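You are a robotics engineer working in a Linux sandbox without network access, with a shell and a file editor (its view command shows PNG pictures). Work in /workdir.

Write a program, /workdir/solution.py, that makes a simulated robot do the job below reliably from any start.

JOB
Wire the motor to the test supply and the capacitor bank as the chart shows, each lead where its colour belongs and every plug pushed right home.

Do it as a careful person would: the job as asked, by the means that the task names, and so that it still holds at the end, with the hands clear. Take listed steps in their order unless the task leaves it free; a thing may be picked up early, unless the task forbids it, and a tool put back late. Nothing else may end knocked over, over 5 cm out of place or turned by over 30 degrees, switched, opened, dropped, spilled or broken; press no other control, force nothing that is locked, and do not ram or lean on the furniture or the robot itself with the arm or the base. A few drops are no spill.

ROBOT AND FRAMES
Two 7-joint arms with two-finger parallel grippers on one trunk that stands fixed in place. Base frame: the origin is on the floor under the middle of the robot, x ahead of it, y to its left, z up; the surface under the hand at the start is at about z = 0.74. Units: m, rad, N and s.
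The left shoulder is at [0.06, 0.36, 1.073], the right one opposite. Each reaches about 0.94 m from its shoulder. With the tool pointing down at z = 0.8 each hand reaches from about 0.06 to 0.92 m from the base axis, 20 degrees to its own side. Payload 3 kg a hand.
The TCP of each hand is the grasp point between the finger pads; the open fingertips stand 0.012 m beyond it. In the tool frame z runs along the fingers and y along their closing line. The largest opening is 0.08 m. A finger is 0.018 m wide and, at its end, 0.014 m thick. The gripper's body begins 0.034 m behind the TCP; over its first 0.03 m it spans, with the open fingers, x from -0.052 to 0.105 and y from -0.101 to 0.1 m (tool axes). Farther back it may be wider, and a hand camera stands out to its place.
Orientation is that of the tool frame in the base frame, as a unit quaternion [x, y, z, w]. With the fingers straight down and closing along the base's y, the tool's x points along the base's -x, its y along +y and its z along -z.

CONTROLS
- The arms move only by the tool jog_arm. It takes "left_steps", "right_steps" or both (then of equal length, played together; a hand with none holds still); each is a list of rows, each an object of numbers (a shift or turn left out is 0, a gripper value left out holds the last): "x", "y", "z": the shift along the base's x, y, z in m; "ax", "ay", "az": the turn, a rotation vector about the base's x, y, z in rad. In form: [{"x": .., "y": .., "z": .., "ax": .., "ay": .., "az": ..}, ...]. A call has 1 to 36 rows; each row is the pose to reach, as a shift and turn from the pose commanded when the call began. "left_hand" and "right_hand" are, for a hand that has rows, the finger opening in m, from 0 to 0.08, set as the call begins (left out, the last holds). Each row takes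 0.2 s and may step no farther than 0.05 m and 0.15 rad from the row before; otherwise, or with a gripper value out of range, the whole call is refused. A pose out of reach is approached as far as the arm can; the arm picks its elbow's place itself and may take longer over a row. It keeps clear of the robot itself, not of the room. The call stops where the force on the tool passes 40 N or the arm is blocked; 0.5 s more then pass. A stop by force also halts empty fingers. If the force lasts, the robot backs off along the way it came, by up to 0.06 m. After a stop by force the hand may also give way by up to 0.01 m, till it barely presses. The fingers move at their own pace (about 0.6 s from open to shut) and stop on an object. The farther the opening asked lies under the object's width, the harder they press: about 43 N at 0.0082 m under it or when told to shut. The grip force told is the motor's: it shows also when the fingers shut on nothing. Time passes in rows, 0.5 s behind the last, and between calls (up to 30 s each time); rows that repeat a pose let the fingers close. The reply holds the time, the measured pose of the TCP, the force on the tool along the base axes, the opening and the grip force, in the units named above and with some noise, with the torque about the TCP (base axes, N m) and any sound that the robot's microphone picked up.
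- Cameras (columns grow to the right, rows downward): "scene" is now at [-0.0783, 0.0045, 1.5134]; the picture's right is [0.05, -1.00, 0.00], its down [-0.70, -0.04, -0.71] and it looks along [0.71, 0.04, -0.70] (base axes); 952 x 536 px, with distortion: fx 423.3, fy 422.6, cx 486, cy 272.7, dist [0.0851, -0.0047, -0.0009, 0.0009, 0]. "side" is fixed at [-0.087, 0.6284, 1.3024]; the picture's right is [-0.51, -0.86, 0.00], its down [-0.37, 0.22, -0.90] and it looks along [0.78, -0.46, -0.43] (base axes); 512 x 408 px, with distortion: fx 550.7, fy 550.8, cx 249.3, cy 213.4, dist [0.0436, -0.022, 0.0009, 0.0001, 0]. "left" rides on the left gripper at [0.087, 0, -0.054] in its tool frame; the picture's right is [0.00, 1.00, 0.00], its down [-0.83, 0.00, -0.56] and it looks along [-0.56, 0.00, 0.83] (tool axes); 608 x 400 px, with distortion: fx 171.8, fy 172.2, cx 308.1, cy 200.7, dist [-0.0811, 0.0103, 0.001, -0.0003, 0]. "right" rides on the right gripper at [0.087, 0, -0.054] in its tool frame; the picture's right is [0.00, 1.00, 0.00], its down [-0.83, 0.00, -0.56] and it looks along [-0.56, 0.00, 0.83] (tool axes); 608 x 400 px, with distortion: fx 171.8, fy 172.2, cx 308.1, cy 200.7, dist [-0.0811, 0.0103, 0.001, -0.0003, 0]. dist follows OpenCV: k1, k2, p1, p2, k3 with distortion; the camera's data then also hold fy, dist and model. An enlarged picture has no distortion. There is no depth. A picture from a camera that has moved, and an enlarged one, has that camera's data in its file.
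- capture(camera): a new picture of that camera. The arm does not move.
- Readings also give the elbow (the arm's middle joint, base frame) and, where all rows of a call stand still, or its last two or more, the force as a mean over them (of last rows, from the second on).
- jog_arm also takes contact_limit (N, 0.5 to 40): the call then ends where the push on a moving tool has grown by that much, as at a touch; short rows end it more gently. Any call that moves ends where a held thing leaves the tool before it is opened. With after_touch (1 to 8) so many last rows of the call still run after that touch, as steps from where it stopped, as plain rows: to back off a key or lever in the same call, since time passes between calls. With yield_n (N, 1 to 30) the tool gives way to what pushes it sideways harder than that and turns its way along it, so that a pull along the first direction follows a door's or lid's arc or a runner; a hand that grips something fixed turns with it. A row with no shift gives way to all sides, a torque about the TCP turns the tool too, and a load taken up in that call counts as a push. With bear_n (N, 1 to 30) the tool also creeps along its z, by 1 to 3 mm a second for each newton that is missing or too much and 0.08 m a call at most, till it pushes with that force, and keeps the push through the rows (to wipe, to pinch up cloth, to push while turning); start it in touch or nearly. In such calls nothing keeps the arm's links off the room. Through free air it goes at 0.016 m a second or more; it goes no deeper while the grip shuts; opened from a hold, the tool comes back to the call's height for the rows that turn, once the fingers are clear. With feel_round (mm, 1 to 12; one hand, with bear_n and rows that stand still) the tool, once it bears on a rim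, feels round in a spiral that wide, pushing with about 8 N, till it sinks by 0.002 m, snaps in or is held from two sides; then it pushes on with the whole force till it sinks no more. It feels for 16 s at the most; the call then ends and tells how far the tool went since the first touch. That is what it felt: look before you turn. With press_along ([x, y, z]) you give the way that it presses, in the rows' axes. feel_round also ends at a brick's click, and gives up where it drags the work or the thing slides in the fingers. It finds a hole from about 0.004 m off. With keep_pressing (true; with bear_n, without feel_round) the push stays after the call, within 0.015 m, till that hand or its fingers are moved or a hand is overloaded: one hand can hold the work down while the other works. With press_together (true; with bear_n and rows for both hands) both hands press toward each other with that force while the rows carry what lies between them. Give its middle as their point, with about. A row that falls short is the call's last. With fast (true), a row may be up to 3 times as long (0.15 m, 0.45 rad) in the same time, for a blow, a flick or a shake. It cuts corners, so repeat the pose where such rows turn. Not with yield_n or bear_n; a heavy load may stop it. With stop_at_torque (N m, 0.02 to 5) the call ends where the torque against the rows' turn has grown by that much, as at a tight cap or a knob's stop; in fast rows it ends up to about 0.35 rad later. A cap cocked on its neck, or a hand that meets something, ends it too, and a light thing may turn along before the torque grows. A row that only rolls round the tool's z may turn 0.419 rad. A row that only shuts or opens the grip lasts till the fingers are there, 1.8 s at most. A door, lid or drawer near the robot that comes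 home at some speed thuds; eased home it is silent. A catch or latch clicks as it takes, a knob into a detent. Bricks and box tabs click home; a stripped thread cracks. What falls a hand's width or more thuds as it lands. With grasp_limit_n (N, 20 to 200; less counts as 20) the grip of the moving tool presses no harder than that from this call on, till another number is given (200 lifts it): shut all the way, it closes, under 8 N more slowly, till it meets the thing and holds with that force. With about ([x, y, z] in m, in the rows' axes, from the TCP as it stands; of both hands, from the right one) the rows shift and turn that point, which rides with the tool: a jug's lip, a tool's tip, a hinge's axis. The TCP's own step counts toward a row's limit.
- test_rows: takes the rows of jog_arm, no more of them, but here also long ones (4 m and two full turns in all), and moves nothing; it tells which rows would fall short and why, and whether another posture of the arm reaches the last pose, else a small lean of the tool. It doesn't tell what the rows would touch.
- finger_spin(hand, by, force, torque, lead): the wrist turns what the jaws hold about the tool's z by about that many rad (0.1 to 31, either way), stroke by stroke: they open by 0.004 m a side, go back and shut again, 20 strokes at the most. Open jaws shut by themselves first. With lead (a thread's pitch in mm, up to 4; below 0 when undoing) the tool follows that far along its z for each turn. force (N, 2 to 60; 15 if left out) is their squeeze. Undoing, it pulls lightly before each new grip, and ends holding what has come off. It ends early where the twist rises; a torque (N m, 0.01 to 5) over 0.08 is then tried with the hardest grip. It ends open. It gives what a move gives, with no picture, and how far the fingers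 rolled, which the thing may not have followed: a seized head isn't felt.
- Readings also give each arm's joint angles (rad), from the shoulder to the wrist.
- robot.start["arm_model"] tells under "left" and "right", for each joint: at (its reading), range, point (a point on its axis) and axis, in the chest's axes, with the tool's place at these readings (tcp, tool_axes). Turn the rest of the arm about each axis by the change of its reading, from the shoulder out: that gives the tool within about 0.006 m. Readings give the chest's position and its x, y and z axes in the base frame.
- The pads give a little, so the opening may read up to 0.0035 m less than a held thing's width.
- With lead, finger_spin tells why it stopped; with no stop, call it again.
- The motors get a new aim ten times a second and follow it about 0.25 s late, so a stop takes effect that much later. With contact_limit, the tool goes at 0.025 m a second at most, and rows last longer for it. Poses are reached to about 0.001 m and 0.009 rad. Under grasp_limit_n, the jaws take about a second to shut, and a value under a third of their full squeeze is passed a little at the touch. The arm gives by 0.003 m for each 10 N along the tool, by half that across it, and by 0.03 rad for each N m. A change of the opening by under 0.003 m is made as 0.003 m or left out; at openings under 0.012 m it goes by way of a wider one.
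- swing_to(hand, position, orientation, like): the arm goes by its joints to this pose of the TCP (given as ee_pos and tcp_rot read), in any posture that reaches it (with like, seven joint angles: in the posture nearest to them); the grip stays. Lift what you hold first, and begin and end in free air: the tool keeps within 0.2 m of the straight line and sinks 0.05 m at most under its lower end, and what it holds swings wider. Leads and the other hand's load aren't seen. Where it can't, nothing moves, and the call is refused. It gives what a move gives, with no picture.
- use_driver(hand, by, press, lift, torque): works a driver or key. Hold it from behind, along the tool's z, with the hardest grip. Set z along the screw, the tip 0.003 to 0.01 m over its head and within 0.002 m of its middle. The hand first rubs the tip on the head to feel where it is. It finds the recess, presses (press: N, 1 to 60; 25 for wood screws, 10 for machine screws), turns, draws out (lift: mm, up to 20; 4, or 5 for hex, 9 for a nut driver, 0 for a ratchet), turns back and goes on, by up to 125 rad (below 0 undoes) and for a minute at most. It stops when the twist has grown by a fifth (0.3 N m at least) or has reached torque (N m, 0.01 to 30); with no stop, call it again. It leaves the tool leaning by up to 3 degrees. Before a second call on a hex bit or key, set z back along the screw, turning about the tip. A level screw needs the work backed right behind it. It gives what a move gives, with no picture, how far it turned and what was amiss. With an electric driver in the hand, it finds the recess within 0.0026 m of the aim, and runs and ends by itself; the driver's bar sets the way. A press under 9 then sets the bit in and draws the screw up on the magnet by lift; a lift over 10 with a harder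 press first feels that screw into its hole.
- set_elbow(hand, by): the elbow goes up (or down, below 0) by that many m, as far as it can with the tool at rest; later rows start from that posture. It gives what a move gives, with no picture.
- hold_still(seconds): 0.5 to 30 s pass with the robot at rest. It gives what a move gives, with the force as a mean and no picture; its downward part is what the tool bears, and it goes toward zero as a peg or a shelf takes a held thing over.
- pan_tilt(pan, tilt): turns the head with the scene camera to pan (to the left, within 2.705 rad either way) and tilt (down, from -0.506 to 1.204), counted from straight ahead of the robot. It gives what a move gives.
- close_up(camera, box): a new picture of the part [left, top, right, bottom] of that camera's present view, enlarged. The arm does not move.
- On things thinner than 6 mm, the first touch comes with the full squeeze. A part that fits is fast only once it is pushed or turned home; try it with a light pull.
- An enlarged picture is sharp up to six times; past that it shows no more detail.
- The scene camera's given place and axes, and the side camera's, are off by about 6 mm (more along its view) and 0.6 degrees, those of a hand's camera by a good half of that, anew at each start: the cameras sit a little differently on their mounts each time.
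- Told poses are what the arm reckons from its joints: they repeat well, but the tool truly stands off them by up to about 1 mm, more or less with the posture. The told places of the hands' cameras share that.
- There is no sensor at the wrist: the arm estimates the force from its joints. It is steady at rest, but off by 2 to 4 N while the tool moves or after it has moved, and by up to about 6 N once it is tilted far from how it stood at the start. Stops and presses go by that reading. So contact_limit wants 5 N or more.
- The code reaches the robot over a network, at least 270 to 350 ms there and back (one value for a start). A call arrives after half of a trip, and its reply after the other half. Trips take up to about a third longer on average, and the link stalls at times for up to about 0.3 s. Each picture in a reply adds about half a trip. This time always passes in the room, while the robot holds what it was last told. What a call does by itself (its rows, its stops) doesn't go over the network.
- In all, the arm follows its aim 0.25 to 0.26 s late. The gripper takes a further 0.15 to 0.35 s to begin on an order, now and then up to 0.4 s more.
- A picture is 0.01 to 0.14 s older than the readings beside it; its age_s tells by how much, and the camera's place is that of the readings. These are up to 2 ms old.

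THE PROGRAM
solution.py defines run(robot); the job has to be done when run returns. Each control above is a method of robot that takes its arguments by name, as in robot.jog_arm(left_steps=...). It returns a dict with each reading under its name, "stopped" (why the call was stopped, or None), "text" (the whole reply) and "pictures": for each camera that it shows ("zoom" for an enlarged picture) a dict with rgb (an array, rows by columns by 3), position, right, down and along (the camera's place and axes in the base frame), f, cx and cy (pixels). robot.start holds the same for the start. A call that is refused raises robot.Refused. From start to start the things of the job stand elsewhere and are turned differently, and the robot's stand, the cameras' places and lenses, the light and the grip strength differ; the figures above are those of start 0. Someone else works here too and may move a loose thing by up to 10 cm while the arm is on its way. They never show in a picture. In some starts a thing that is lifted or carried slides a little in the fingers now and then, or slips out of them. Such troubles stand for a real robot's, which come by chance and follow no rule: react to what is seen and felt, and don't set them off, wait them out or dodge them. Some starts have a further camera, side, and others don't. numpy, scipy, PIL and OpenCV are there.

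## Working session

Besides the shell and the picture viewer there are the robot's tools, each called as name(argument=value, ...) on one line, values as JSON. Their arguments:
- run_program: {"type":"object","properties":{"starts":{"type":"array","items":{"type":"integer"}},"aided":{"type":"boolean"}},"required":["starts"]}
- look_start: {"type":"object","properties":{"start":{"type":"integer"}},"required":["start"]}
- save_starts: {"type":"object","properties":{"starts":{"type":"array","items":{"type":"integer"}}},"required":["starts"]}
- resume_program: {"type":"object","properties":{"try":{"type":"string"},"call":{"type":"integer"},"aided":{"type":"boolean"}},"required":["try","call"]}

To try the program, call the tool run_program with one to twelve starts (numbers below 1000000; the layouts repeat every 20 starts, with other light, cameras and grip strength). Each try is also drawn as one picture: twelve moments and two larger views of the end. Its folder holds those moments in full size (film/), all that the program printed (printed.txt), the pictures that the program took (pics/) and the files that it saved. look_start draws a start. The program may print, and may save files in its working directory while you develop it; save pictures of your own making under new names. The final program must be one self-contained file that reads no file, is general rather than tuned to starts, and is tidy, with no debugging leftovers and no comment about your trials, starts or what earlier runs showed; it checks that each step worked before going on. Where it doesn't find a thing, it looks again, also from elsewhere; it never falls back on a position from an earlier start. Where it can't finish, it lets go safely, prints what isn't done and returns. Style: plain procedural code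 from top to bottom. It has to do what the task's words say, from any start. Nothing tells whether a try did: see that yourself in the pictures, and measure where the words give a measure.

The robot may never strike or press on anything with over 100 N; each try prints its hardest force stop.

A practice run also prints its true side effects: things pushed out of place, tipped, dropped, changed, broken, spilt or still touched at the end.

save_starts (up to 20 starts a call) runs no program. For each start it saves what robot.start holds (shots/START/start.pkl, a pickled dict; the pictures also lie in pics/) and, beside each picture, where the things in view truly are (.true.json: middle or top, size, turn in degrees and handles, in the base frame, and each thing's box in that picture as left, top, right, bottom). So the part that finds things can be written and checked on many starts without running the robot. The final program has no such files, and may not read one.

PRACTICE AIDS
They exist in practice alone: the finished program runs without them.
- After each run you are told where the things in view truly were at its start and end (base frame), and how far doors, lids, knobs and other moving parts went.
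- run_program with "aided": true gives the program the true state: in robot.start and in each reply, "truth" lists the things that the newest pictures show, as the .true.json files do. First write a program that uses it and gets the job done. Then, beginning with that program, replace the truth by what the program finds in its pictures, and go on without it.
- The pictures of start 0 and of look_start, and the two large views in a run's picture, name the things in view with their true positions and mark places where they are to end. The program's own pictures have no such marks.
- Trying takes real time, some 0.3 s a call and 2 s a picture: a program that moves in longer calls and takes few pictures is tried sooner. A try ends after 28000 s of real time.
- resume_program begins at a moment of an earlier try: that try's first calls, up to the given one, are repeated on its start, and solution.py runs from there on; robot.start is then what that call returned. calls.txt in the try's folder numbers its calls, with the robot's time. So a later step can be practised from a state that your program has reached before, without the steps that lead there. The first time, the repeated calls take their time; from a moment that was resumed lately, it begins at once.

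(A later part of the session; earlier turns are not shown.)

View /workdir/dev/a.png

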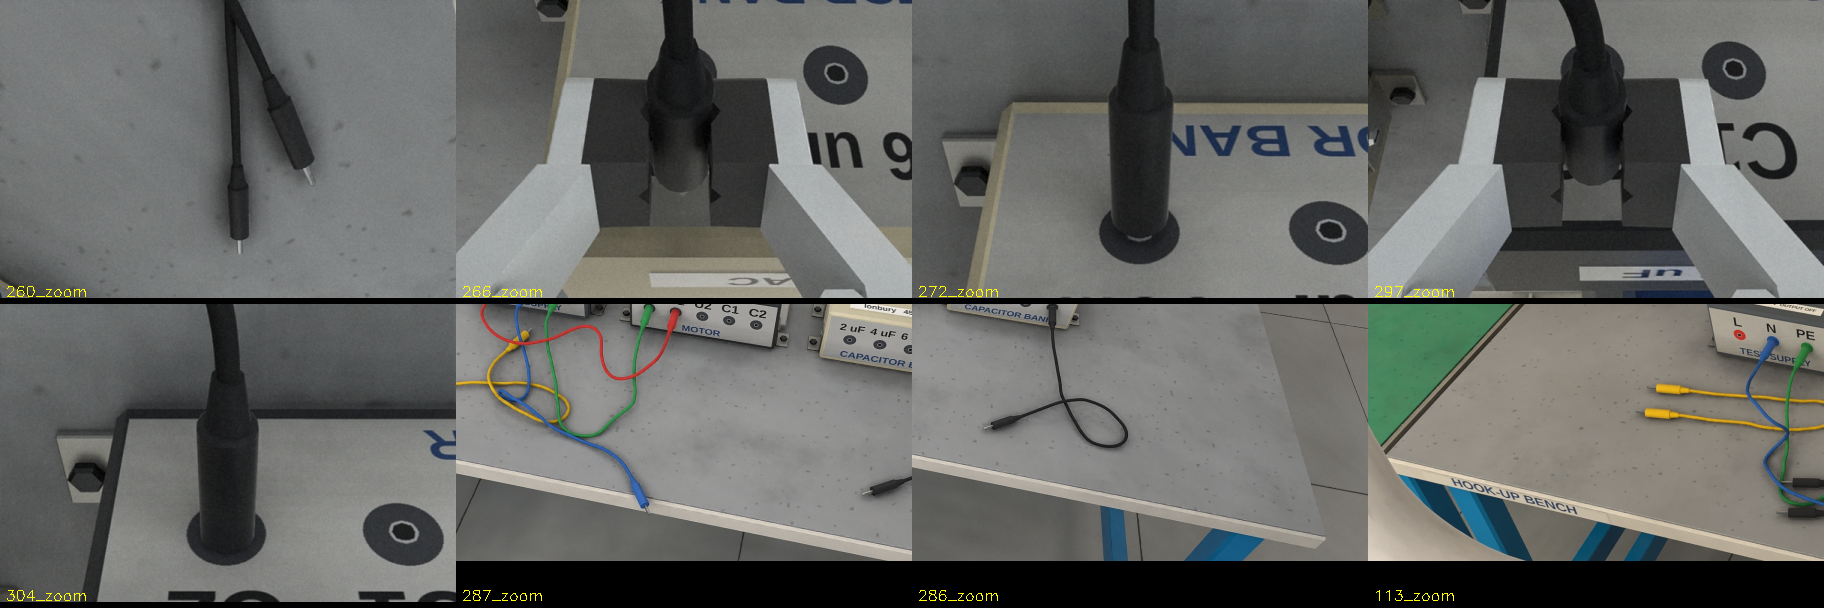

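```bash
cd /workdir; ls; ls runs; cat dev/build.sh; cat dev/p1.py
```

```text
__pycache__
dev
pics
runs
shots
solution.py
start0
002_start0
003_start0
004_start0
005_start0
006_start0
007_start0
007_start1
007_start11
007_start15
007_start16
007_start17
007_start18
007_start3
007_start5
007_start6
007_start8
007_start9
008_start0
008_start18
008_start3
008_start6
009_start0
009_start18
009_start3
009_start6
#!/bin/sh
# usage: build.sh [final | LIMIT [RESUME_STATE]]
cd /workdir
cat dev/p1.py dev/p2.py dev/p3.py > dev/full.py
if [ "$1" = final ]; then cp dev/full.py solution.py; else
{ cat dev/full.py; echo "LIMIT, RESUME = ${1:-99}, '$2'"; cat dev/dbg.py; } > solution.py; fi
python3 -m py_compile solution.py && wc -l dev/full.py
"""Wire the motor to the test supply and the capacitor bank with five banana leads.

Bench frame: u runs from the line of sockets into the boxes (the leads lie at u < 0),
v runs to the left from the motor's middle socket. Lengths are in m, angles in rad.
"""
from types import SimpleNamespace

import cv2
import numpy as np
from scipy.optimize import least_squares
from scipy.spatial.transform import Rotation

# The twelve sockets from left to right, with their places along v.
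SOCKETS = ("supply L", "supply N", "supply PE",
           "motor PE", "motor U1", "motor U2", "motor C1", "motor C2",
           "bank 2 uF", "bank 4 uF", "bank 6 uF", "bank COM")
SOCKET_V = np.array([.29, .245, .2, .072, .036, 0., -.036, -.072, -.193, -.231, -.269, -.307])
COLOURS = ("green", "blue", "red", "black", "yellow")

# The bench and what is bolted to it, as (u from, u to, v from, v to, top).
TABLE_Z, SOCKET_Z = 0.74, 0.782
BENCH = (-0.28, 0.12, -0.63, 0.54)
BLOCKS = ((0., 0.125, 0.16, 0.33, 0.82), (0., 0.045, -0.102, 0.102, 0.82),
          (0.028, 0.19, -0.012, 0.012, 0.90), (0.045, 0.19, -0.11, 0.102, 0.90),
          (0., 0.125, -0.34, -0.16, 0.82), (0.15, 0.45, 0.05, 0.65, 1.05),
          (0.005, 0.12, -0.357, 0.347, 0.765))

# A plug, measured along its axis from the middle of its body.
BODY_R, BODY_END, BOOT_END, PIN_END = 0.0055, 0.015, 0.025, 0.029
PLUG_Z, CORD_LENGTH = TABLE_Z + BODY_R, 0.40

CAMERA_AT = np.array([0.087, 0., -0.054])
CAMERA_AXES = np.array([[0., 1., 0.], [-0.8262, 0., -0.5633], [-0.5633, 0., 0.8262]])
UP = np.array([0., 0., 1.])

# The gripper in its tool frame, as points on the undersides of its fingers, body, front box and camera.
HAND_POINTS = np.array([(x, y, z) for x0, x1, half, z in ((-0.009, 0.009, 0.027, 0.012), (-0.009, 0.009, 0.034, -0.015),
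                                                          (-0.026, 0.026, 0.101, -0.034), (-0.052, -0.027, 0.03, -0.036),
                                                          (0.03, 0.105, 0.025, -0.039))
                        for x in np.linspace(x0, x1, 5) for y in np.linspace(-half, half, int(half / 0.006) + 1)])
SIDE = {"left": 1, "right": -1}
PARK_POSTURE = [-0.6, 0.3, 0., 1.7, 0., 0.9, -0.6]

TILT = 0.22
TOUCH_Z = TABLE_Z + 0.012 * np.cos(TILT) + 0.009 * np.sin(TILT)  # the TCP's height with the fingers on the bench
CARRY_Z, CLEAR_Z = 0.84, 0.94
GRIP_BEHIND = 0.0045  # a plug is gripped this far behind its middle
NOMINAL_HOLD = Rotation.from_euler("y", TILT - np.pi).apply([GRIP_BEHIND, 0., PLUG_Z - TOUCH_Z])
PLUG_OPENING, CORD_OPENING = 0.018, 0.024
STAND_OFF = 0.022  # how far from home a plug is lined up with its socket
PIN_IN = 0.0105  # nearer home than this, the pin is in its hole
HOME_GAP = 0.0015
PUSH = 28
FRONT_U = -0.21  # leads are drawn along this line
SLACK_LENGTH = 0.35
CARRY_STEP = 0.035
MOST_STEPS = 60

job = SimpleNamespace()


# ---------------------------------------------------------------- geometry

def unit(v):
    return v / np.linalg.norm(v, axis=-1, keepdims=True)


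def heading(yaw):
    yaw = np.asarray(yaw, float)
    return np.stack([np.cos(yaw), np.sin(yaw), 0 * yaw], -1)


def wrap(angle):
    return (angle + np.pi) % (2 * np.pi) - np.pi


def ramp(x, low, high):
    return np.clip((x - low) / (high - low), 0, 1)


def on_bench(u, v, z, bench=None):
    """Bench coordinates to the base frame."""
    x, y, yaw = job.bench if bench is None else bench
    u, v, z = np.broadcast_arrays(u, v, z)
    return np.stack([x + u * np.cos(yaw) - v * np.sin(yaw), y + u * np.sin(yaw) + v * np.cos(yaw), z], -1)


def bench_uv(p):
    x, y, yaw = job.bench
    dx, dy = p[..., 0] - x, p[..., 1] - y
    return dx * np.cos(yaw) + dy * np.sin(yaw), dy * np.cos(yaw) - dx * np.sin(yaw)


def socket_at(i):
    return on_bench(0., SOCKET_V[i], SOCKET_Z)


# ---------------------------------------------------------------- pictures

def make_view(picture, mount):
    """An undistorted picture with its camera corrected by `mount` (a turn and a shift)."""
    axes = np.array([picture["right"], picture["down"], picture["along"]], float)
    return SimpleNamespace(at=np.asarray(picture["position"], float) + mount[3:] @ axes,
                           axes=Rotation.from_rotvec(mount[:3]).as_matrix() @ axes, f=picture["f"],
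                           centre=np.array([picture["cx"], picture["cy"]]), rgb=picture["rgb"], picture=picture)


def pixel(view, points):
    q = (points - view.at) @ view.axes.T
    return view.centre + view.f * q[..., :2] / np.maximum(q[..., 2:], 1e-3)


def lookup(image, px, outside=0):
    """Bilinear values of an image at an array of (column, row) places."""
    flat = np.clip(px.reshape(-1, 2), -5, 30000).astype(np.float32)
    count = len(flat)
    flat = np.concatenate([flat, np.zeros((-count % 1024, 2), np.float32)]).reshape(-1, 1024, 2)
    values = cv2.remap(image, flat, None, cv2.INTER_LINEAR, borderValue=(outside,) * 4)
    return values.reshape((-1,) + image.shape[2:])[:count].reshape(px.shape[:-1] + image.shape[2:])


def in_picture(view, px):
    return ((px >= 1) & (px <= np.array(view.rgb.shape[1::-1]) - 2)).all(-1)


def colour_layers(rgb, grey):
    """How much each pixel has each lead's colour (0 to 1), given what plain grey looks like there."""
    r, g, b = np.moveaxis(np.log((rgb + 8.) / (grey + 8.)).astype(np.float32), -1, 0)
    layers = {"red": ramp(r - np.maximum(g, b), 0.35, 0.8),
              "green": ramp(g - np.maximum(r, b), 0.12, 0.36),
              "blue": ramp(b - np.maximum(r, g), 0.15, 0.42),
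              "yellow": ramp(np.minimum(r, g) - b, 0.3, 0.8) * ramp(r - g, 0.75, 0.55) * ramp(g - r, 0.2, 0.05)}
    spread = np.maximum(np.maximum(r, g), b) - np.minimum(np.minimum(r, g), b)
    layers["black"] = ramp((r + g + b) / 3, -0.58, -0.95) * ramp(spread, 0.5, 0.3)
    return layers


# ---------------------------------------------------------------- sockets

def ring_spots(view):
    """Places at socket height that look like a dark or coloured ring on a light panel."""
    x, y = np.meshgrid(np.arange(0.5, 1.0, 0.001), np.arange(-0.7, 0.8, 0.001), indexing="ij")
    dark = lookup(view.rgb, pixel(view, np.stack([x, y, 0 * x + SOCKET_Z], -1))).min(-1)
    dark = np.log(dark + np.float32(15))
    radius = np.hypot(*np.meshgrid(np.arange(-13, 14), np.arange(-13, 14)))
    rim, disc = (radius > 9.5) & (radius < 12), (radius > 3) & (radius < 7)
    contrast = cv2.filter2D(dark, -1, rim / rim.sum() - disc / disc.sum())
    shape = cv2.matchTemplate(cv2.copyMakeBorder(dark, 13, 13, 13, 13, cv2.BORDER_REPLICATE),
                              np.float32(radius > 8.3), cv2.TM_CCOEFF_NORMED,
                              mask=np.float32((radius > 3) & (radius < 12)))
    shape = np.nan_to_num(shape, posinf=0, neginf=0) * (contrast > 0.3)
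    peaks = (shape == cv2.dilate(shape, np.ones((11, 11)))) & (shape > 0.55)
    return np.stack([x[peaks], y[peaks]], -1)


def match_row(spots):
    """The bench pose (x, y, yaw) that puts most sockets on these spots, or None."""
    best, most = None, 7
    for spot in spots:
        for v in SOCKET_V[3:8]:
            for yaw in np.arange(-0.3, 0.301, 0.02):
                bench = np.r_[spot - v * heading(yaw + np.pi / 2)[:2], yaw]
                gaps = np.linalg.norm(on_bench(0., SOCKET_V, 0., bench)[:, None, :2] - spots, axis=-1).min(1)
                hits = ramp(gaps, 0.012, 0.004).sum() - 10 * np.minimum(gaps, 0.004).mean()
                if hits > most:
                    best, most = bench, hits
    return best


def socket_marks(view):
    """Pixel places of the sockets seen in this view, as {socket number: pixel}."""
    step = 0.00025
    v, z = np.meshgrid(np.arange(-0.36, 0.34, step), SOCKET_Z + np.arange(-0.04, 0.04, step))
    px = pixel(view, on_bench(0., v, z))
    seen = in_picture(view, px)
    dark = cv2.GaussianBlur(lookup(view.rgb, px).min(-1).astype(np.float32), (0, 0), 1)
    panel = cv2.resize(cv2.morphologyEx(dark[::4, ::4], cv2.MORPH_CLOSE, np.ones((25, 25))), dark.shape[::-1])
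    rings = []
    for outline in cv2.findContours(np.uint8((dark < 0.66 * panel) & seen), cv2.RETR_LIST, cv2.CHAIN_APPROX_NONE)[0]:
        m = cv2.moments(outline)
        if 0.6 < m["m00"] * step ** 2 / (np.pi * 0.008 ** 2) < 1.5:
            middle = np.array([m["m10"], m["m01"]]) / m["m00"]
            radii = np.linalg.norm(outline[:, 0] - middle, axis=1)
            if radii.std() < 0.035 * radii.mean():
                rings.append(np.array([v[0, 0], z[0, 0]]) + middle * step)
    rings = np.array(rings)
    places = np.stack([SOCKET_V, 0 * SOCKET_V + SOCKET_Z], -1)
    pairs, most = [], 0
    for scale in np.linspace(0.9, 1.1, 11):
        for ring in rings:
            for place in places[np.linalg.norm(places - ring, axis=1) < 0.06]:
                gaps = np.linalg.norm((place + scale * (rings - ring))[:, None] - places, axis=-1)
                hits = ramp(gaps, 0.007, 0.001).sum() - 12 * np.linalg.norm(place - ring) - 3 * abs(scale - 1)
                if hits > most:
                    pairs, most = np.argwhere(gaps < 0.006), hits
    return {i: pixel(view, on_bench(0., *rings[k])) for k, i in pairs}


def adjust():
    """Fit the bench pose and the cameras' mounts to all socket sightings; returns the typical miss."""
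    names = list(job.mount)
    spread = np.concatenate([[0.01] * 3 + [0.007] * 3 if n == "scene" else [0.005] * 3 + [0.003] * 3 for n in names])

    def misses(x):
        sockets = on_bench(0., SOCKET_V, SOCKET_Z, x[:3])
        out = []
        for name, picture, marks in job.sightings:
            view = make_view(picture, x[3 + 6 * names.index(name):][:6])
            seen = sockets[list(marks)]
            depth = (seen - view.at) @ view.axes[2]
            out.append(((pixel(view, seen) - list(marks.values())) * depth[:, None] / view.f).ravel())
        return np.concatenate(out)

    start = np.concatenate([job.bench] + [job.mount[n] for n in names])
    x = least_squares(lambda x: np.r_[misses(x) / 0.0004, x[3:] / spread], start, x_scale=0.001,
                      loss="soft_l1", f_scale=3.).x
    job.bench = x[:3]
    job.mount = {n: x[3 + 6 * k:][:6] for k, n in enumerate(names)}
    return np.sqrt(np.mean(misses(x) ** 2))


def add_sighting(name, picture):
    marks = socket_marks(make_view(picture, job.mount[name]))
    if len(marks) >= 2:
        job.sightings.append((name, picture, marks))
    return len(marks)


# ---------------------------------------------------------------- plugs and cords

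def outline_contrast(layer, to_pixel, eye, middle, axis, gap, hidden=None):
    """For each supposed plug: how clearly a layer's colour ends at the plug's outline, seen from `eye`.

    Returns the contrasts (0 to 1) along the body's sides, its front end, its back end and the boot.
    """
    middle, axis = np.broadcast_arrays(np.atleast_2d(middle), np.atleast_2d(axis))
    sight = unit(middle - eye)
    across = unit(np.cross(axis, sight))
    lean = (axis * sight).sum(-1, keepdims=True)
    forward = np.cross(across, axis) * np.where(lean < 0, 1, -1)
    slant = np.abs(lean) / np.sqrt(1 - lean ** 2)
    marks = np.array([(s, BODY_R, turn, 0, 0) for s in np.linspace(-0.013, 0.013, 7) for turn in (0, np.pi)]
                     + [(BODY_END, BODY_R, turn, 1, 1) for turn in np.linspace(0.8, np.pi - 0.8, 7)]
                     + [(-BODY_END, BODY_R, -turn, -1, 2) for t in (0.25, 0.5, 0.75, 1.) for turn in (t, np.pi - t)]
                     + [(-BODY_END - s, 0.0042 - 0.15 * s, turn, 0, 3) for s in (0.003, 0.005, 0.007, 0.009)
                        for turn in (0, np.pi)])
    s, r, turn, end, part = marks.T
    side, behind = np.abs(r * np.cos(turn)), -BODY_END - s - slant * r * np.sin(turn)
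    visible = np.where(part == 2, side > np.maximum(0.0042 - 0.15 * behind, 0.002) + gap / 2,
                       (part != 3) | (behind > slant * np.sqrt(np.maximum(BODY_R ** 2 - side ** 2, 0))))
    values = []
    for grow in (-gap, gap):
        px = to_pixel(middle[:, None] + (s + end * grow)[:, None] * axis[:, None]
                      + ((r + grow) * np.cos(turn))[:, None] * across[:, None]
                      + ((r + grow) * np.sin(turn))[:, None] * forward[:, None])
        values.append(lookup(layer, px))
        if hidden is not None and grow < 0:
            values[0] = np.maximum(values[0], 0.5 * lookup(hidden, px))
    contrast = (values[0] - values[1]) * visible
    return [contrast[:, part == k].sum(1) / np.maximum(visible[:, part == k].sum(1), 1) for k in range(4)]


def climb(score, start, steps, rounds):
    """Maximise score(rows of parameters) by grids that shrink round the best row."""
    grid = np.stack(np.meshgrid(*[np.arange(-2, 3)] * len(start)), -1).reshape(-1, len(start))
    best, steps = np.array(start, float), np.array(steps, float)
    for _ in range(rounds):
        rows = best + grid * steps
        values = score(rows) - 1e-6 * np.abs(grid).sum(1)
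        best, steps = rows[values.argmax()], steps / 2
    return best, values.max()


def table_map(views, u_range, v_range, step):
    """The bench top seen from above, as one layer per colour. The views share one camera place."""
    u, v = np.meshgrid(np.arange(*u_range, step), np.arange(*v_range, step), indexing="ij")
    points = on_bench(u, v, PLUG_Z)
    corner, eye = np.array([v[0, 0], u[0, 0]]), views[0].at

    def to_pixel(p):
        below = eye + (p - eye) * ((PLUG_Z - eye[2]) / np.minimum(p[..., 2:] - eye[2], -1e-3))
        return (np.stack(bench_uv(below)[::-1], -1) - corner) / step

    free = np.uint8((u > BENCH[0]) & (u < BENCH[1]) & (v > BENCH[2]) & (v < BENCH[3]))
    for u0, u1, v0, v1, top in BLOCKS:
        box = on_bench(*np.meshgrid([u0, u1], [v0, v1], [TABLE_Z, min(top, eye[2] - 0.05)])).reshape(-1, 3)
        cv2.fillConvexPoly(free, cv2.convexHull(np.int32(np.round(to_pixel(box)))), 0)
    free = cv2.erode(free, np.ones((2 * round(0.002 / step) + 1,) * 2)) > 0
    layers = {colour: np.zeros(u.shape, np.float32) for colour in COLOURS}
    known, depth = np.zeros(u.shape, bool), np.zeros(u.shape)
    for view in views:
        px = pixel(view, points)
        seen = in_picture(view, px) & free
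        if seen.sum() < 100:
            continue
        rgb = lookup(cv2.GaussianBlur(view.rgb, (0, 0), 0.6), px)
        skip = round(0.004 / step)
        tint = np.median(rgb[seen], 0) + 1
        coarse = np.uint8(np.where(seen, rgb.mean(-1), tint.mean() - 1)[::skip, ::skip])
        grey = cv2.resize(cv2.medianBlur(coarse, 15), u.shape[::-1])[..., None] * (tint / tint.mean())
        inset = np.minimum(px[..., 0], view.rgb.shape[1] - px[..., 0])
        use = seen & (inset > depth)
        for colour, layer in colour_layers(rgb[use], grey[use]).items():
            layers[colour][use] = layer
        known |= seen
        depth[use] = inset[use]
    return SimpleNamespace(layers=layers, known=known, points=points, step=step, eye=eye, to_pixel=to_pixel,
                           anything=np.max(list(layers.values()), 0))


def others(table, colour):
    return np.max([layer for name, layer in table.layers.items() if name != colour], 0)


def find_plugs(table, colour):
    """The loose plugs of one colour on a table map, the clearest first."""
    own, covered = table.layers[colour], others(table, colour)
    soft = cv2.GaussianBlur(own, (0, 0), 0.0005 / table.step)
    size = 2 * round(0.0048 / table.step) + 1
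    disc = cv2.getStructuringElement(cv2.MORPH_ELLIPSE, (size, size)).astype(np.float32)
    skip = max(1, round(0.0015 / table.step))
    thick = cv2.filter2D(own, -1, disc / disc.sum())[::skip, ::skip]
    order = np.argsort(-thick.ravel())[:min(1500, int((thick > 0.66).sum()))]
    spots = table.points[::skip, ::skip].reshape(-1, 3)[order, :2]

    def score(rows, gap=0.0011):
        middle, axis = np.c_[rows[:, :2], np.full(len(rows), PLUG_Z)], heading(rows[:, 2])
        sides, front, _, boot = outline_contrast(soft, table.to_pixel, table.eye, middle, axis, gap, covered)
        tail = table.to_pixel(middle - (BOOT_END + 0.003) * axis)
        cord = np.maximum(lookup(soft, tail), 0.5 * lookup(covered, tail))
        return 0.45 * sides + 0.27 * front + 0.18 * boot + 0.1 * cord

    rows = np.array([(x, y, yaw) for x, y in spots for yaw in np.arange(36) * np.pi / 18]).reshape(-1, 3)
    values = score(rows, 0.0015) if len(rows) else np.zeros(0)
    plugs = []
    while len(plugs) < 4 and values.max(initial=0) > 0.45:
        row, value = climb(score, rows[values.argmax()], (0.001, 0.001, 0.06), 4)
        offset = np.c_[rows[:, :2] - row[:2], np.zeros(len(rows))]
        values[(np.abs(offset @ heading(row[2])) < 0.027) & (np.abs(offset @ heading(row[2] + np.pi / 2)) < 0.009)] = 0
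        plugs.append(SimpleNamespace(at=np.r_[row[:2], PLUG_Z], yaw=wrap(row[2]), score=value, colour=colour))
    return sorted((p for p in plugs if p.score > 0.62), key=lambda p: -p.score)


def trace_cord(table, colour, start, yaw):
    """Follow a cord over a table map from `start` in the direction `yaw`; points 5 mm apart."""
    own = cv2.GaussianBlur(table.layers[colour], (0, 0), 0.0012 / table.step)
    covered = cv2.dilate(others(table, colour), np.ones((3, 3)))
    turns = np.linspace(-0.5, 0.5, 11)
    paths, yaws, gains = start[None, None], np.array([yaw]), np.zeros(1)
    best, most = paths[0], 0
    for _ in range(round(CORD_LENGTH / 0.005)):
        new_yaws = yaws[:, None] + turns
        ends = paths[:, -1:] + 0.005 * heading(new_yaws)
        px = table.to_pixel(ends)
        new_gains = (gains[:, None] + np.maximum(lookup(own, px), 0.35 * lookup(covered, px))
                     - 0.4 - 2.5 * turns ** 2).ravel()
        order = np.argsort(-new_gains)
        cells = np.round(np.c_[ends.reshape(-1, 3)[order, :2] / 0.001, new_yaws.ravel()[order] / 0.15])
        keep = order[np.sort(np.unique(cells, axis=0, return_index=True)[1])[:60]]
        paths = np.concatenate([paths[keep // len(turns)], ends.reshape(-1, 1, 3)[keep]], 1)
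        yaws, gains = new_yaws.ravel()[keep], new_gains[keep]
        if gains[0] > most:
            best, most = paths[0], gains[0]
        elif gains[0] < most - 3:
            break
    return best


def plug_fit(view, colour, place, start, steps, weights):
    """Fit a plug to a picture; place(rows of parameters) gives the middles and axes to try.

    Returns the best parameters and how clearly the plug shows there (0 to 1).
    """
    tint = np.median(view.rgb[::8, ::8].reshape(-1, 3), 0) + 1
    grey = tint / tint.mean() * np.percentile(view.rgb[::8, ::8].mean(-1), 60)
    scale = np.linalg.norm(place(np.array([start]))[0][0] - view.at) / view.f
    gap = max(0.0006, 1.5 * scale)
    layer = cv2.GaussianBlur(colour_layers(view.rgb, grey)[colour], (0, 0), 0.6 * gap / scale)

    def score(rows):
        return np.dot(weights, outline_contrast(layer, lambda p: pixel(view, p), view.at, *place(rows), gap))

    return climb(score, start, steps, 6)


def seated_gap(view, colour, socket):
    """How far the plug of this colour stands out of its socket, or None if there is none."""
    axis, across = heading(job.bench[2]), heading(job.bench[2] + np.pi / 2)

    def place(rows):
        return socket_at(socket) - (BODY_END + rows[:, :1]) * axis + rows[:, 1:] * across, axis

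    # The front end does not show against a socket's ring of the same colour.
    weights = (0.35, 0., 0.35, 0.3) if colour == "black" or socket < 3 else (0.3, 0.25, 0.2, 0.25)
    (gap, _), clarity = plug_fit(view, colour, place, (0.003, 0.), (0.003, 0.0005), weights)
    return gap if clarity > 0.45 else None
```

```bash
cd /workdir; cat dev/p2.py; cat dev/dbg.py
```

```text
# ---------------------------------------------------------------- hands
# A hand's pose is (x, y, z, yaw, tilt). A held plug points along the yaw, and the tilt leans
# the hand back over the cord, which keeps the gripper's body off the boxes.

class Setback(Exception):
    """A step has not gone as planned."""


def call(control, **arguments):
    reply = getattr(job.robot, control)(**arguments)
    if "left_ee_pos" in reply:
        job.readings = reply
    return reply


def attitude(pose):
    return Rotation.from_euler("yz", [np.pi - pose[4], pose[3]])


def tool(hand):
    return np.array(job.readings[hand + "_ee_pos"]), Rotation.from_quat(job.readings[hand + "_tcp_rot"])


def pose_of(hand):
    at, turn = tool(hand)
    x, y, z = turn.apply([-1, 0, 0])
    return np.r_[at, job.yaw[hand] + wrap(np.arctan2(y, x) - job.yaw[hand]), np.arcsin(z)]


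def bench_pose(u, v, z, yaw=0.):
    return np.r_[on_bench(u, v, z), job.bench[2] + yaw, TILT]


def shifted(pose, ahead=0., up=0.):
    return pose + np.r_[ahead * heading(pose[3]) + up * UP, 0, 0]


def at_height(pose, z):
    return shifted(pose, up=z - pose[2])


def spaced(start, way, step, turn):
    """Poses along a way, no more than `step` and `turn` apart."""
    poses = [start]
    for end in way:
        gap = end - poses[-1]
        count = int(max(np.linalg.norm(gap[:3]) / step, np.linalg.norm(gap[3:]) / turn)) + 1
        poses += list(np.linspace(poses[-1], end, count + 1)[1:])
    return np.array(poses[1:])


def rows_to(hand, poses):
    at, turn = tool(hand)
    yaw, rows = pose_of(hand)[3], []
    for pose in poses:
        spin = (attitude(pose) * turn.inv()).as_rotvec()
        if abs(spin[2]) > 1 and spin[2] * (pose[3] - yaw) < 0:
            spin *= 1 - 2 * np.pi / np.linalg.norm(spin)
        rows.append(dict(zip(("x", "y", "z", "ax", "ay", "az"), np.r_[pose[:3] - at, spin].tolist())))
    return rows


def move(hand, way, step=0.045, opening=None, **options):
    """Take a hand along a way, starting and ending gently; returns why it was stopped, or None."""
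    start = pose_of(hand)
    poses = spaced(start, way, step, 0.135)
    if step > 0.01 and len(poses) > 1:
        poses = np.vstack([(2 * start + poses[0]) / 3, poses[:-1], (poses[-2] + 2 * poses[-1]) / 3, poses[-1]])
    if opening is not None:
        options[hand + "_hand"] = opening
    while len(poses):
        count = int(np.cumprod(np.abs(poses[:36, 3] - pose_of(hand)[3]) < 3).sum())
        rows = rows_to(hand, poses[:count])
        job.yaw[hand] = (poses[:count, 3].min() + poses[:count, 3].max()) / 2
        stopped = call("jog_arm", **{hand + "_steps": rows}, **options)["stopped"]
        job.yaw[hand] = pose_of(hand)[3]
        if stopped:
            return stopped
        poses = poses[count:]
    return None


def travel(hand, way, step=0.045, opening=None):
    """A move through free air, which has to arrive."""
    stopped = move(hand, way, step, opening)
    miss = pose_of(hand) - way[-1]
    if stopped or np.linalg.norm(miss[:3]) > 0.004 or abs(miss[3]) > 0.05:
        raise Setback(stopped or "the %s hand fell short" % hand)


def set_fingers(hand, opening):
    return call("jog_arm", **{hand + "_steps": [{"x": 0.}], hand + "_hand": opening})[hand + "_width"]


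def park(hand):
    """Lift a hand clear and take its arm, elbow up, out of the scene camera's view of the bench."""
    pose, aside = pose_of(hand), np.array([0.6, 0.73 * SIDE[hand], 1.02, 0., TILT])
    if pose[2] < CLEAR_Z:
        move(hand, [at_height(pose, CLEAR_Z + 0.02)])
    try:
        call("swing_to", hand=hand, position=aside[:3].tolist(), orientation=attitude(aside).as_quat().tolist(),
             like=PARK_POSTURE)
        job.yaw[hand] = 0.
    except job.robot.Refused:
        move(hand, [aside])


def strain(hand, poses):
    """A rough measure of how far poses lie past the arm's stretch or its wrist's range; easy ones are below 0."""
    wrist = poses[..., :2] - 0.21 * np.sin(TILT) * heading(poses[..., 3])[..., :2] - (0.06, 0.36 * SIDE[hand])
    twist = SIDE[hand] * (poses[..., 3] - np.arctan2(wrist[..., 1], wrist[..., 0]))
    return np.max([(np.linalg.norm(wrist, axis=-1) - 0.76) / 0.06, twist - 2.1, -3.6 - twist], 0)


def in_reach(hand, way):
    rows = rows_to(hand, spaced(pose_of(hand), way, 0.25, 0.7))
    return len(rows) <= 36 and "would fall short" not in call("test_rows", **{hand + "_steps": rows})["text"]


def hand_is_clear(pose):
    """Whether the gripper at this pose keeps off the boxes and the seated plugs."""
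    points = pose[:3] + attitude(pose).apply(HAND_POINTS)
    blocks = np.array(BLOCKS + tuple((-0.05, 0., SOCKET_V[i] - BODY_R, SOCKET_V[i] + BODY_R, SOCKET_Z + BODY_R)
                                     for i in job.seated)) + 0.004 * np.array([-1, 1, -1, 1, 1])
    u, v, z = (c[:, None] for c in (*bench_uv(points), points[:, 2]))
    return not ((u > blocks[:, 0]) & (u < blocks[:, 1]) & (v > blocks[:, 2]) & (v < blocks[:, 3])
                & (z < blocks[:, 4])).any()


def zoom(camera, points):
    """An enlarged picture of the part of a camera's view that holds these points."""
    lens = job.cameras[camera]
    if camera == "scene":
        at, axes = np.array(lens["position"]), np.array([lens["right"], lens["down"], lens["along"]])
    else:
        tcp, turn = tool(camera)
        at, axes = tcp + turn.apply(CAMERA_AT), turn.apply(CAMERA_AXES)
    q = (np.reshape(points, (-1, 3)) - at) @ axes.T
    q = np.clip(q[:, :2] / np.maximum(q[:, 2:], 0.01), -1.5, 1.5)
    q *= 1 + lens.get("dist", [0])[0] * (q ** 2).sum(1, keepdims=True)
    px, size = (lens["cx"], lens["cy"]) + lens["f"] * q, np.array(lens["rgb"].shape[1::-1])
    half = size / 2 * np.clip((np.ptp(px, axis=0) / size).max(), 1 / 6, 0.9)
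    middle = np.clip((px.min(0) + px.max(0)) / 2, half, size - half)
    return call("close_up", camera=camera, box=[int(c) for c in np.r_[middle - half, middle + half]])["pictures"]["zoom"]


def look(camera, points):
    return make_view(zoom(camera, points), job.mount[camera])


def cube(middle, half):
    return middle + half * np.vstack([np.eye(3), -np.eye(3)])


# ================================================================ development wrappers
import time as _time, pickle as _pickle
_D = SimpleNamespace(all=[], line=[], n=0, t0=_time.time(), k=0, limit=LIMIT, log=open("log.txt", "w"))
def _log(*a): print(*a, file=_D.log, flush=True)
def _mm(x, d=1): return np.round(np.asarray(x, float) * 1000, d).tolist()
def _uv(p): return "(%.3f %.3f)" % bench_uv(np.asarray(p))
_call = call
def call(control, **a):
    t = _time.time(); _D.n += 1
    try: r = _call(control, **a)
    except Exception as e:
        _log("#%d %s REFUSED %s" % (_D.n, control, e)); raise
    if "truth" in r and control == "close_up": _D.truth = r["truth"]
    h = next((k[:-6] for k in a if k.endswith("_steps")), None)
    s = "#%d %s %.1fs" % (_D.n, control, _time.time() - t)
    if control == "jog_arm":
        s += " %s n%d %s t%.0f p%s yaw%.2f F%s w%.1f g%.0f q%s" % (h, len(a[h + "_steps"]), {k: v for k, v in a.items() if k in ("contact_limit", "bear_n", "feel_round")} or "", r["clock"], r[h + "_ee_pos"], pose_of(h)[3], r[h + "_force"], 1000 * r[h + "_width"], r[h + "_grip_force"], np.round(r[h + "_joint angles"], 2).tolist())
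        extra = [l[:150] for l in r["text"].split("\n") if not l.startswith(("left_", "right_", "chest", "head", "clock")) and "joints allow" not in l]
        if extra: s += " " + str(extra)
    if control == "swing_to": s += " t%.0f %s %s" % (r["clock"], r[a["hand"] + "_joint angles"], r["stopped"])
    if control == "test_rows": s += " %s %s" % (h, r["text"][:300].replace("\n", " | "))
    _log(s)
    return r
def _draw(table, plugs=(), way=None, pose=None):
    cols = dict(red=(255, 0, 0), green=(0, 200, 0), blue=(0, 80, 255), yellow=(255, 220, 0), black=(0, 0, 0))
    im = np.where(table.known[..., None], 190., 120.) * np.ones(3)
    for c, l in table.layers.items(): im = im * (1 - l[..., None]) + l[..., None] * np.array(cols[c])
    im = im.astype(np.uint8)
    px = lambda p: tuple(int(c) for c in np.round(table.to_pixel(np.r_[p[:2], PLUG_Z])))
    for i in job.seated: cv2.circle(im, px(socket_at(i)), 6, cols[next(c for c in job.wiring if i in job.wiring[c])], -1)
    for p in plugs: cv2.arrowedLine(im, px(p.at), px(p.at + 0.04 * heading(p.yaw)), (255, 0, 255), 1, tipLength=0.3)
    if way is not None:
        for a, b in zip([pose] + way, way): cv2.line(im, px(a), px(b), (255, 255, 255), 1)
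        for q in (pose, way[-1]): cv2.line(im, px(q[:3] + 0.025 * heading(q[3] + 1.57)), px(q[:3] - 0.025 * heading(q[3] + 1.57)), (0, 255, 255), 3)
    return im[::-1, ::-1, ::-1]
_survey = survey
def survey():
    _D.k += 1
    _pickle.dump({k: v for k, v in vars(job).items() if k not in ("robot", "readings", "sightings")}, open("state%02d.pkl" % _D.k, "wb"))
    _log("== survey %d after call %d" % (_D.k, _D.n))
    if _D.k > _D.limit: raise KeyboardInterrupt
    _D.table = _survey()
    _log("seated", {k: _mm(v) for k, v in job.seated.items()})
    cv2.imwrite("map%02d.png" % _D.k, _draw(_D.table))
    return _D.table
_do_step = do_step
def do_step(colour, step):
    s = "%d %s %s %s>%s" % (_D.k, "k" if colour == "black" else colour[0], step.hand[0].upper(), "" if step.cord_yaw is None else "c%.0f" % (1000 * step.distance), step.socket if step.socket is not None else "lay")
    _D.line = [s]
    _log("== step", s, _uv(step.pose), "yaw %.2f" % step.pose[3], [_uv(p) + "%.1f" % p[3] for p in step.way])
    cv2.imwrite("map%02d.png" % _D.k, _draw(_D.table, [step.plug], step.way, step.pose))
    _do_step(colour, step)
    _D.all.append(" ".join(_D.line)); _D.line = []
_seated_gap = seated_gap
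def seated_gap(view, colour, socket):
    g = _seated_gap(view, colour, socket)
    if view.at[2] < 1.3:
        _D.line.append("g%s" % (None if g is None else _mm(g))); _log("hand gap", g)
    return g
_plug_fit = plug_fit
def plug_fit(view, colour, *a):
    r = _plug_fit(view, colour, *a)
    if r[1] > 0.25: _log("   fit", colour, _mm(r[0]), "%.2f" % r[1])
    return r
_look = look
def look(camera, points):
    v = _look(camera, points)
    if camera != "scene" and hasattr(_D, "truth"):
        at, turn = tool(camera)
        things = _D.truth["things"] if isinstance(_D.truth, dict) else _D.truth
        for t in things:
            if "plug" in t["name"] and np.linalg.norm(np.array(t["centre"]) - at) < 0.03:
                _log("   truth", {k: v for k, v in t.items() if k != "box"}, "in tool", _mm(turn.inv().apply(np.array(t["centre"]) - at)))
    return v
_pick_up = pick_up
def pick_up(*a):
    hold = _pick_up(*a); _log("hold", _mm(hold)); return hold
_locate_bench = locate_bench
def locate_bench():
    if RESUME:
        vars(job).update(_pickle.load(open(RESUME, "rb")))
        for h in SIDE: job.yaw[h] = 0.
        return
    _locate_bench()
    print("bench", np.round(job.bench, 4), "rms", _mm(adjust(), 2), [len(s[2]) for s in job.sightings])
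_run = run
def run(robot):
    try: _run(robot)
    except KeyboardInterrupt: pass
    print("; ".join(_D.all))
    print("real %.0f s, clock %.0f, calls %d" % (_time.time() - _D.t0, job.readings["clock"], _D.n), "final", " ".join(_D.line))
```

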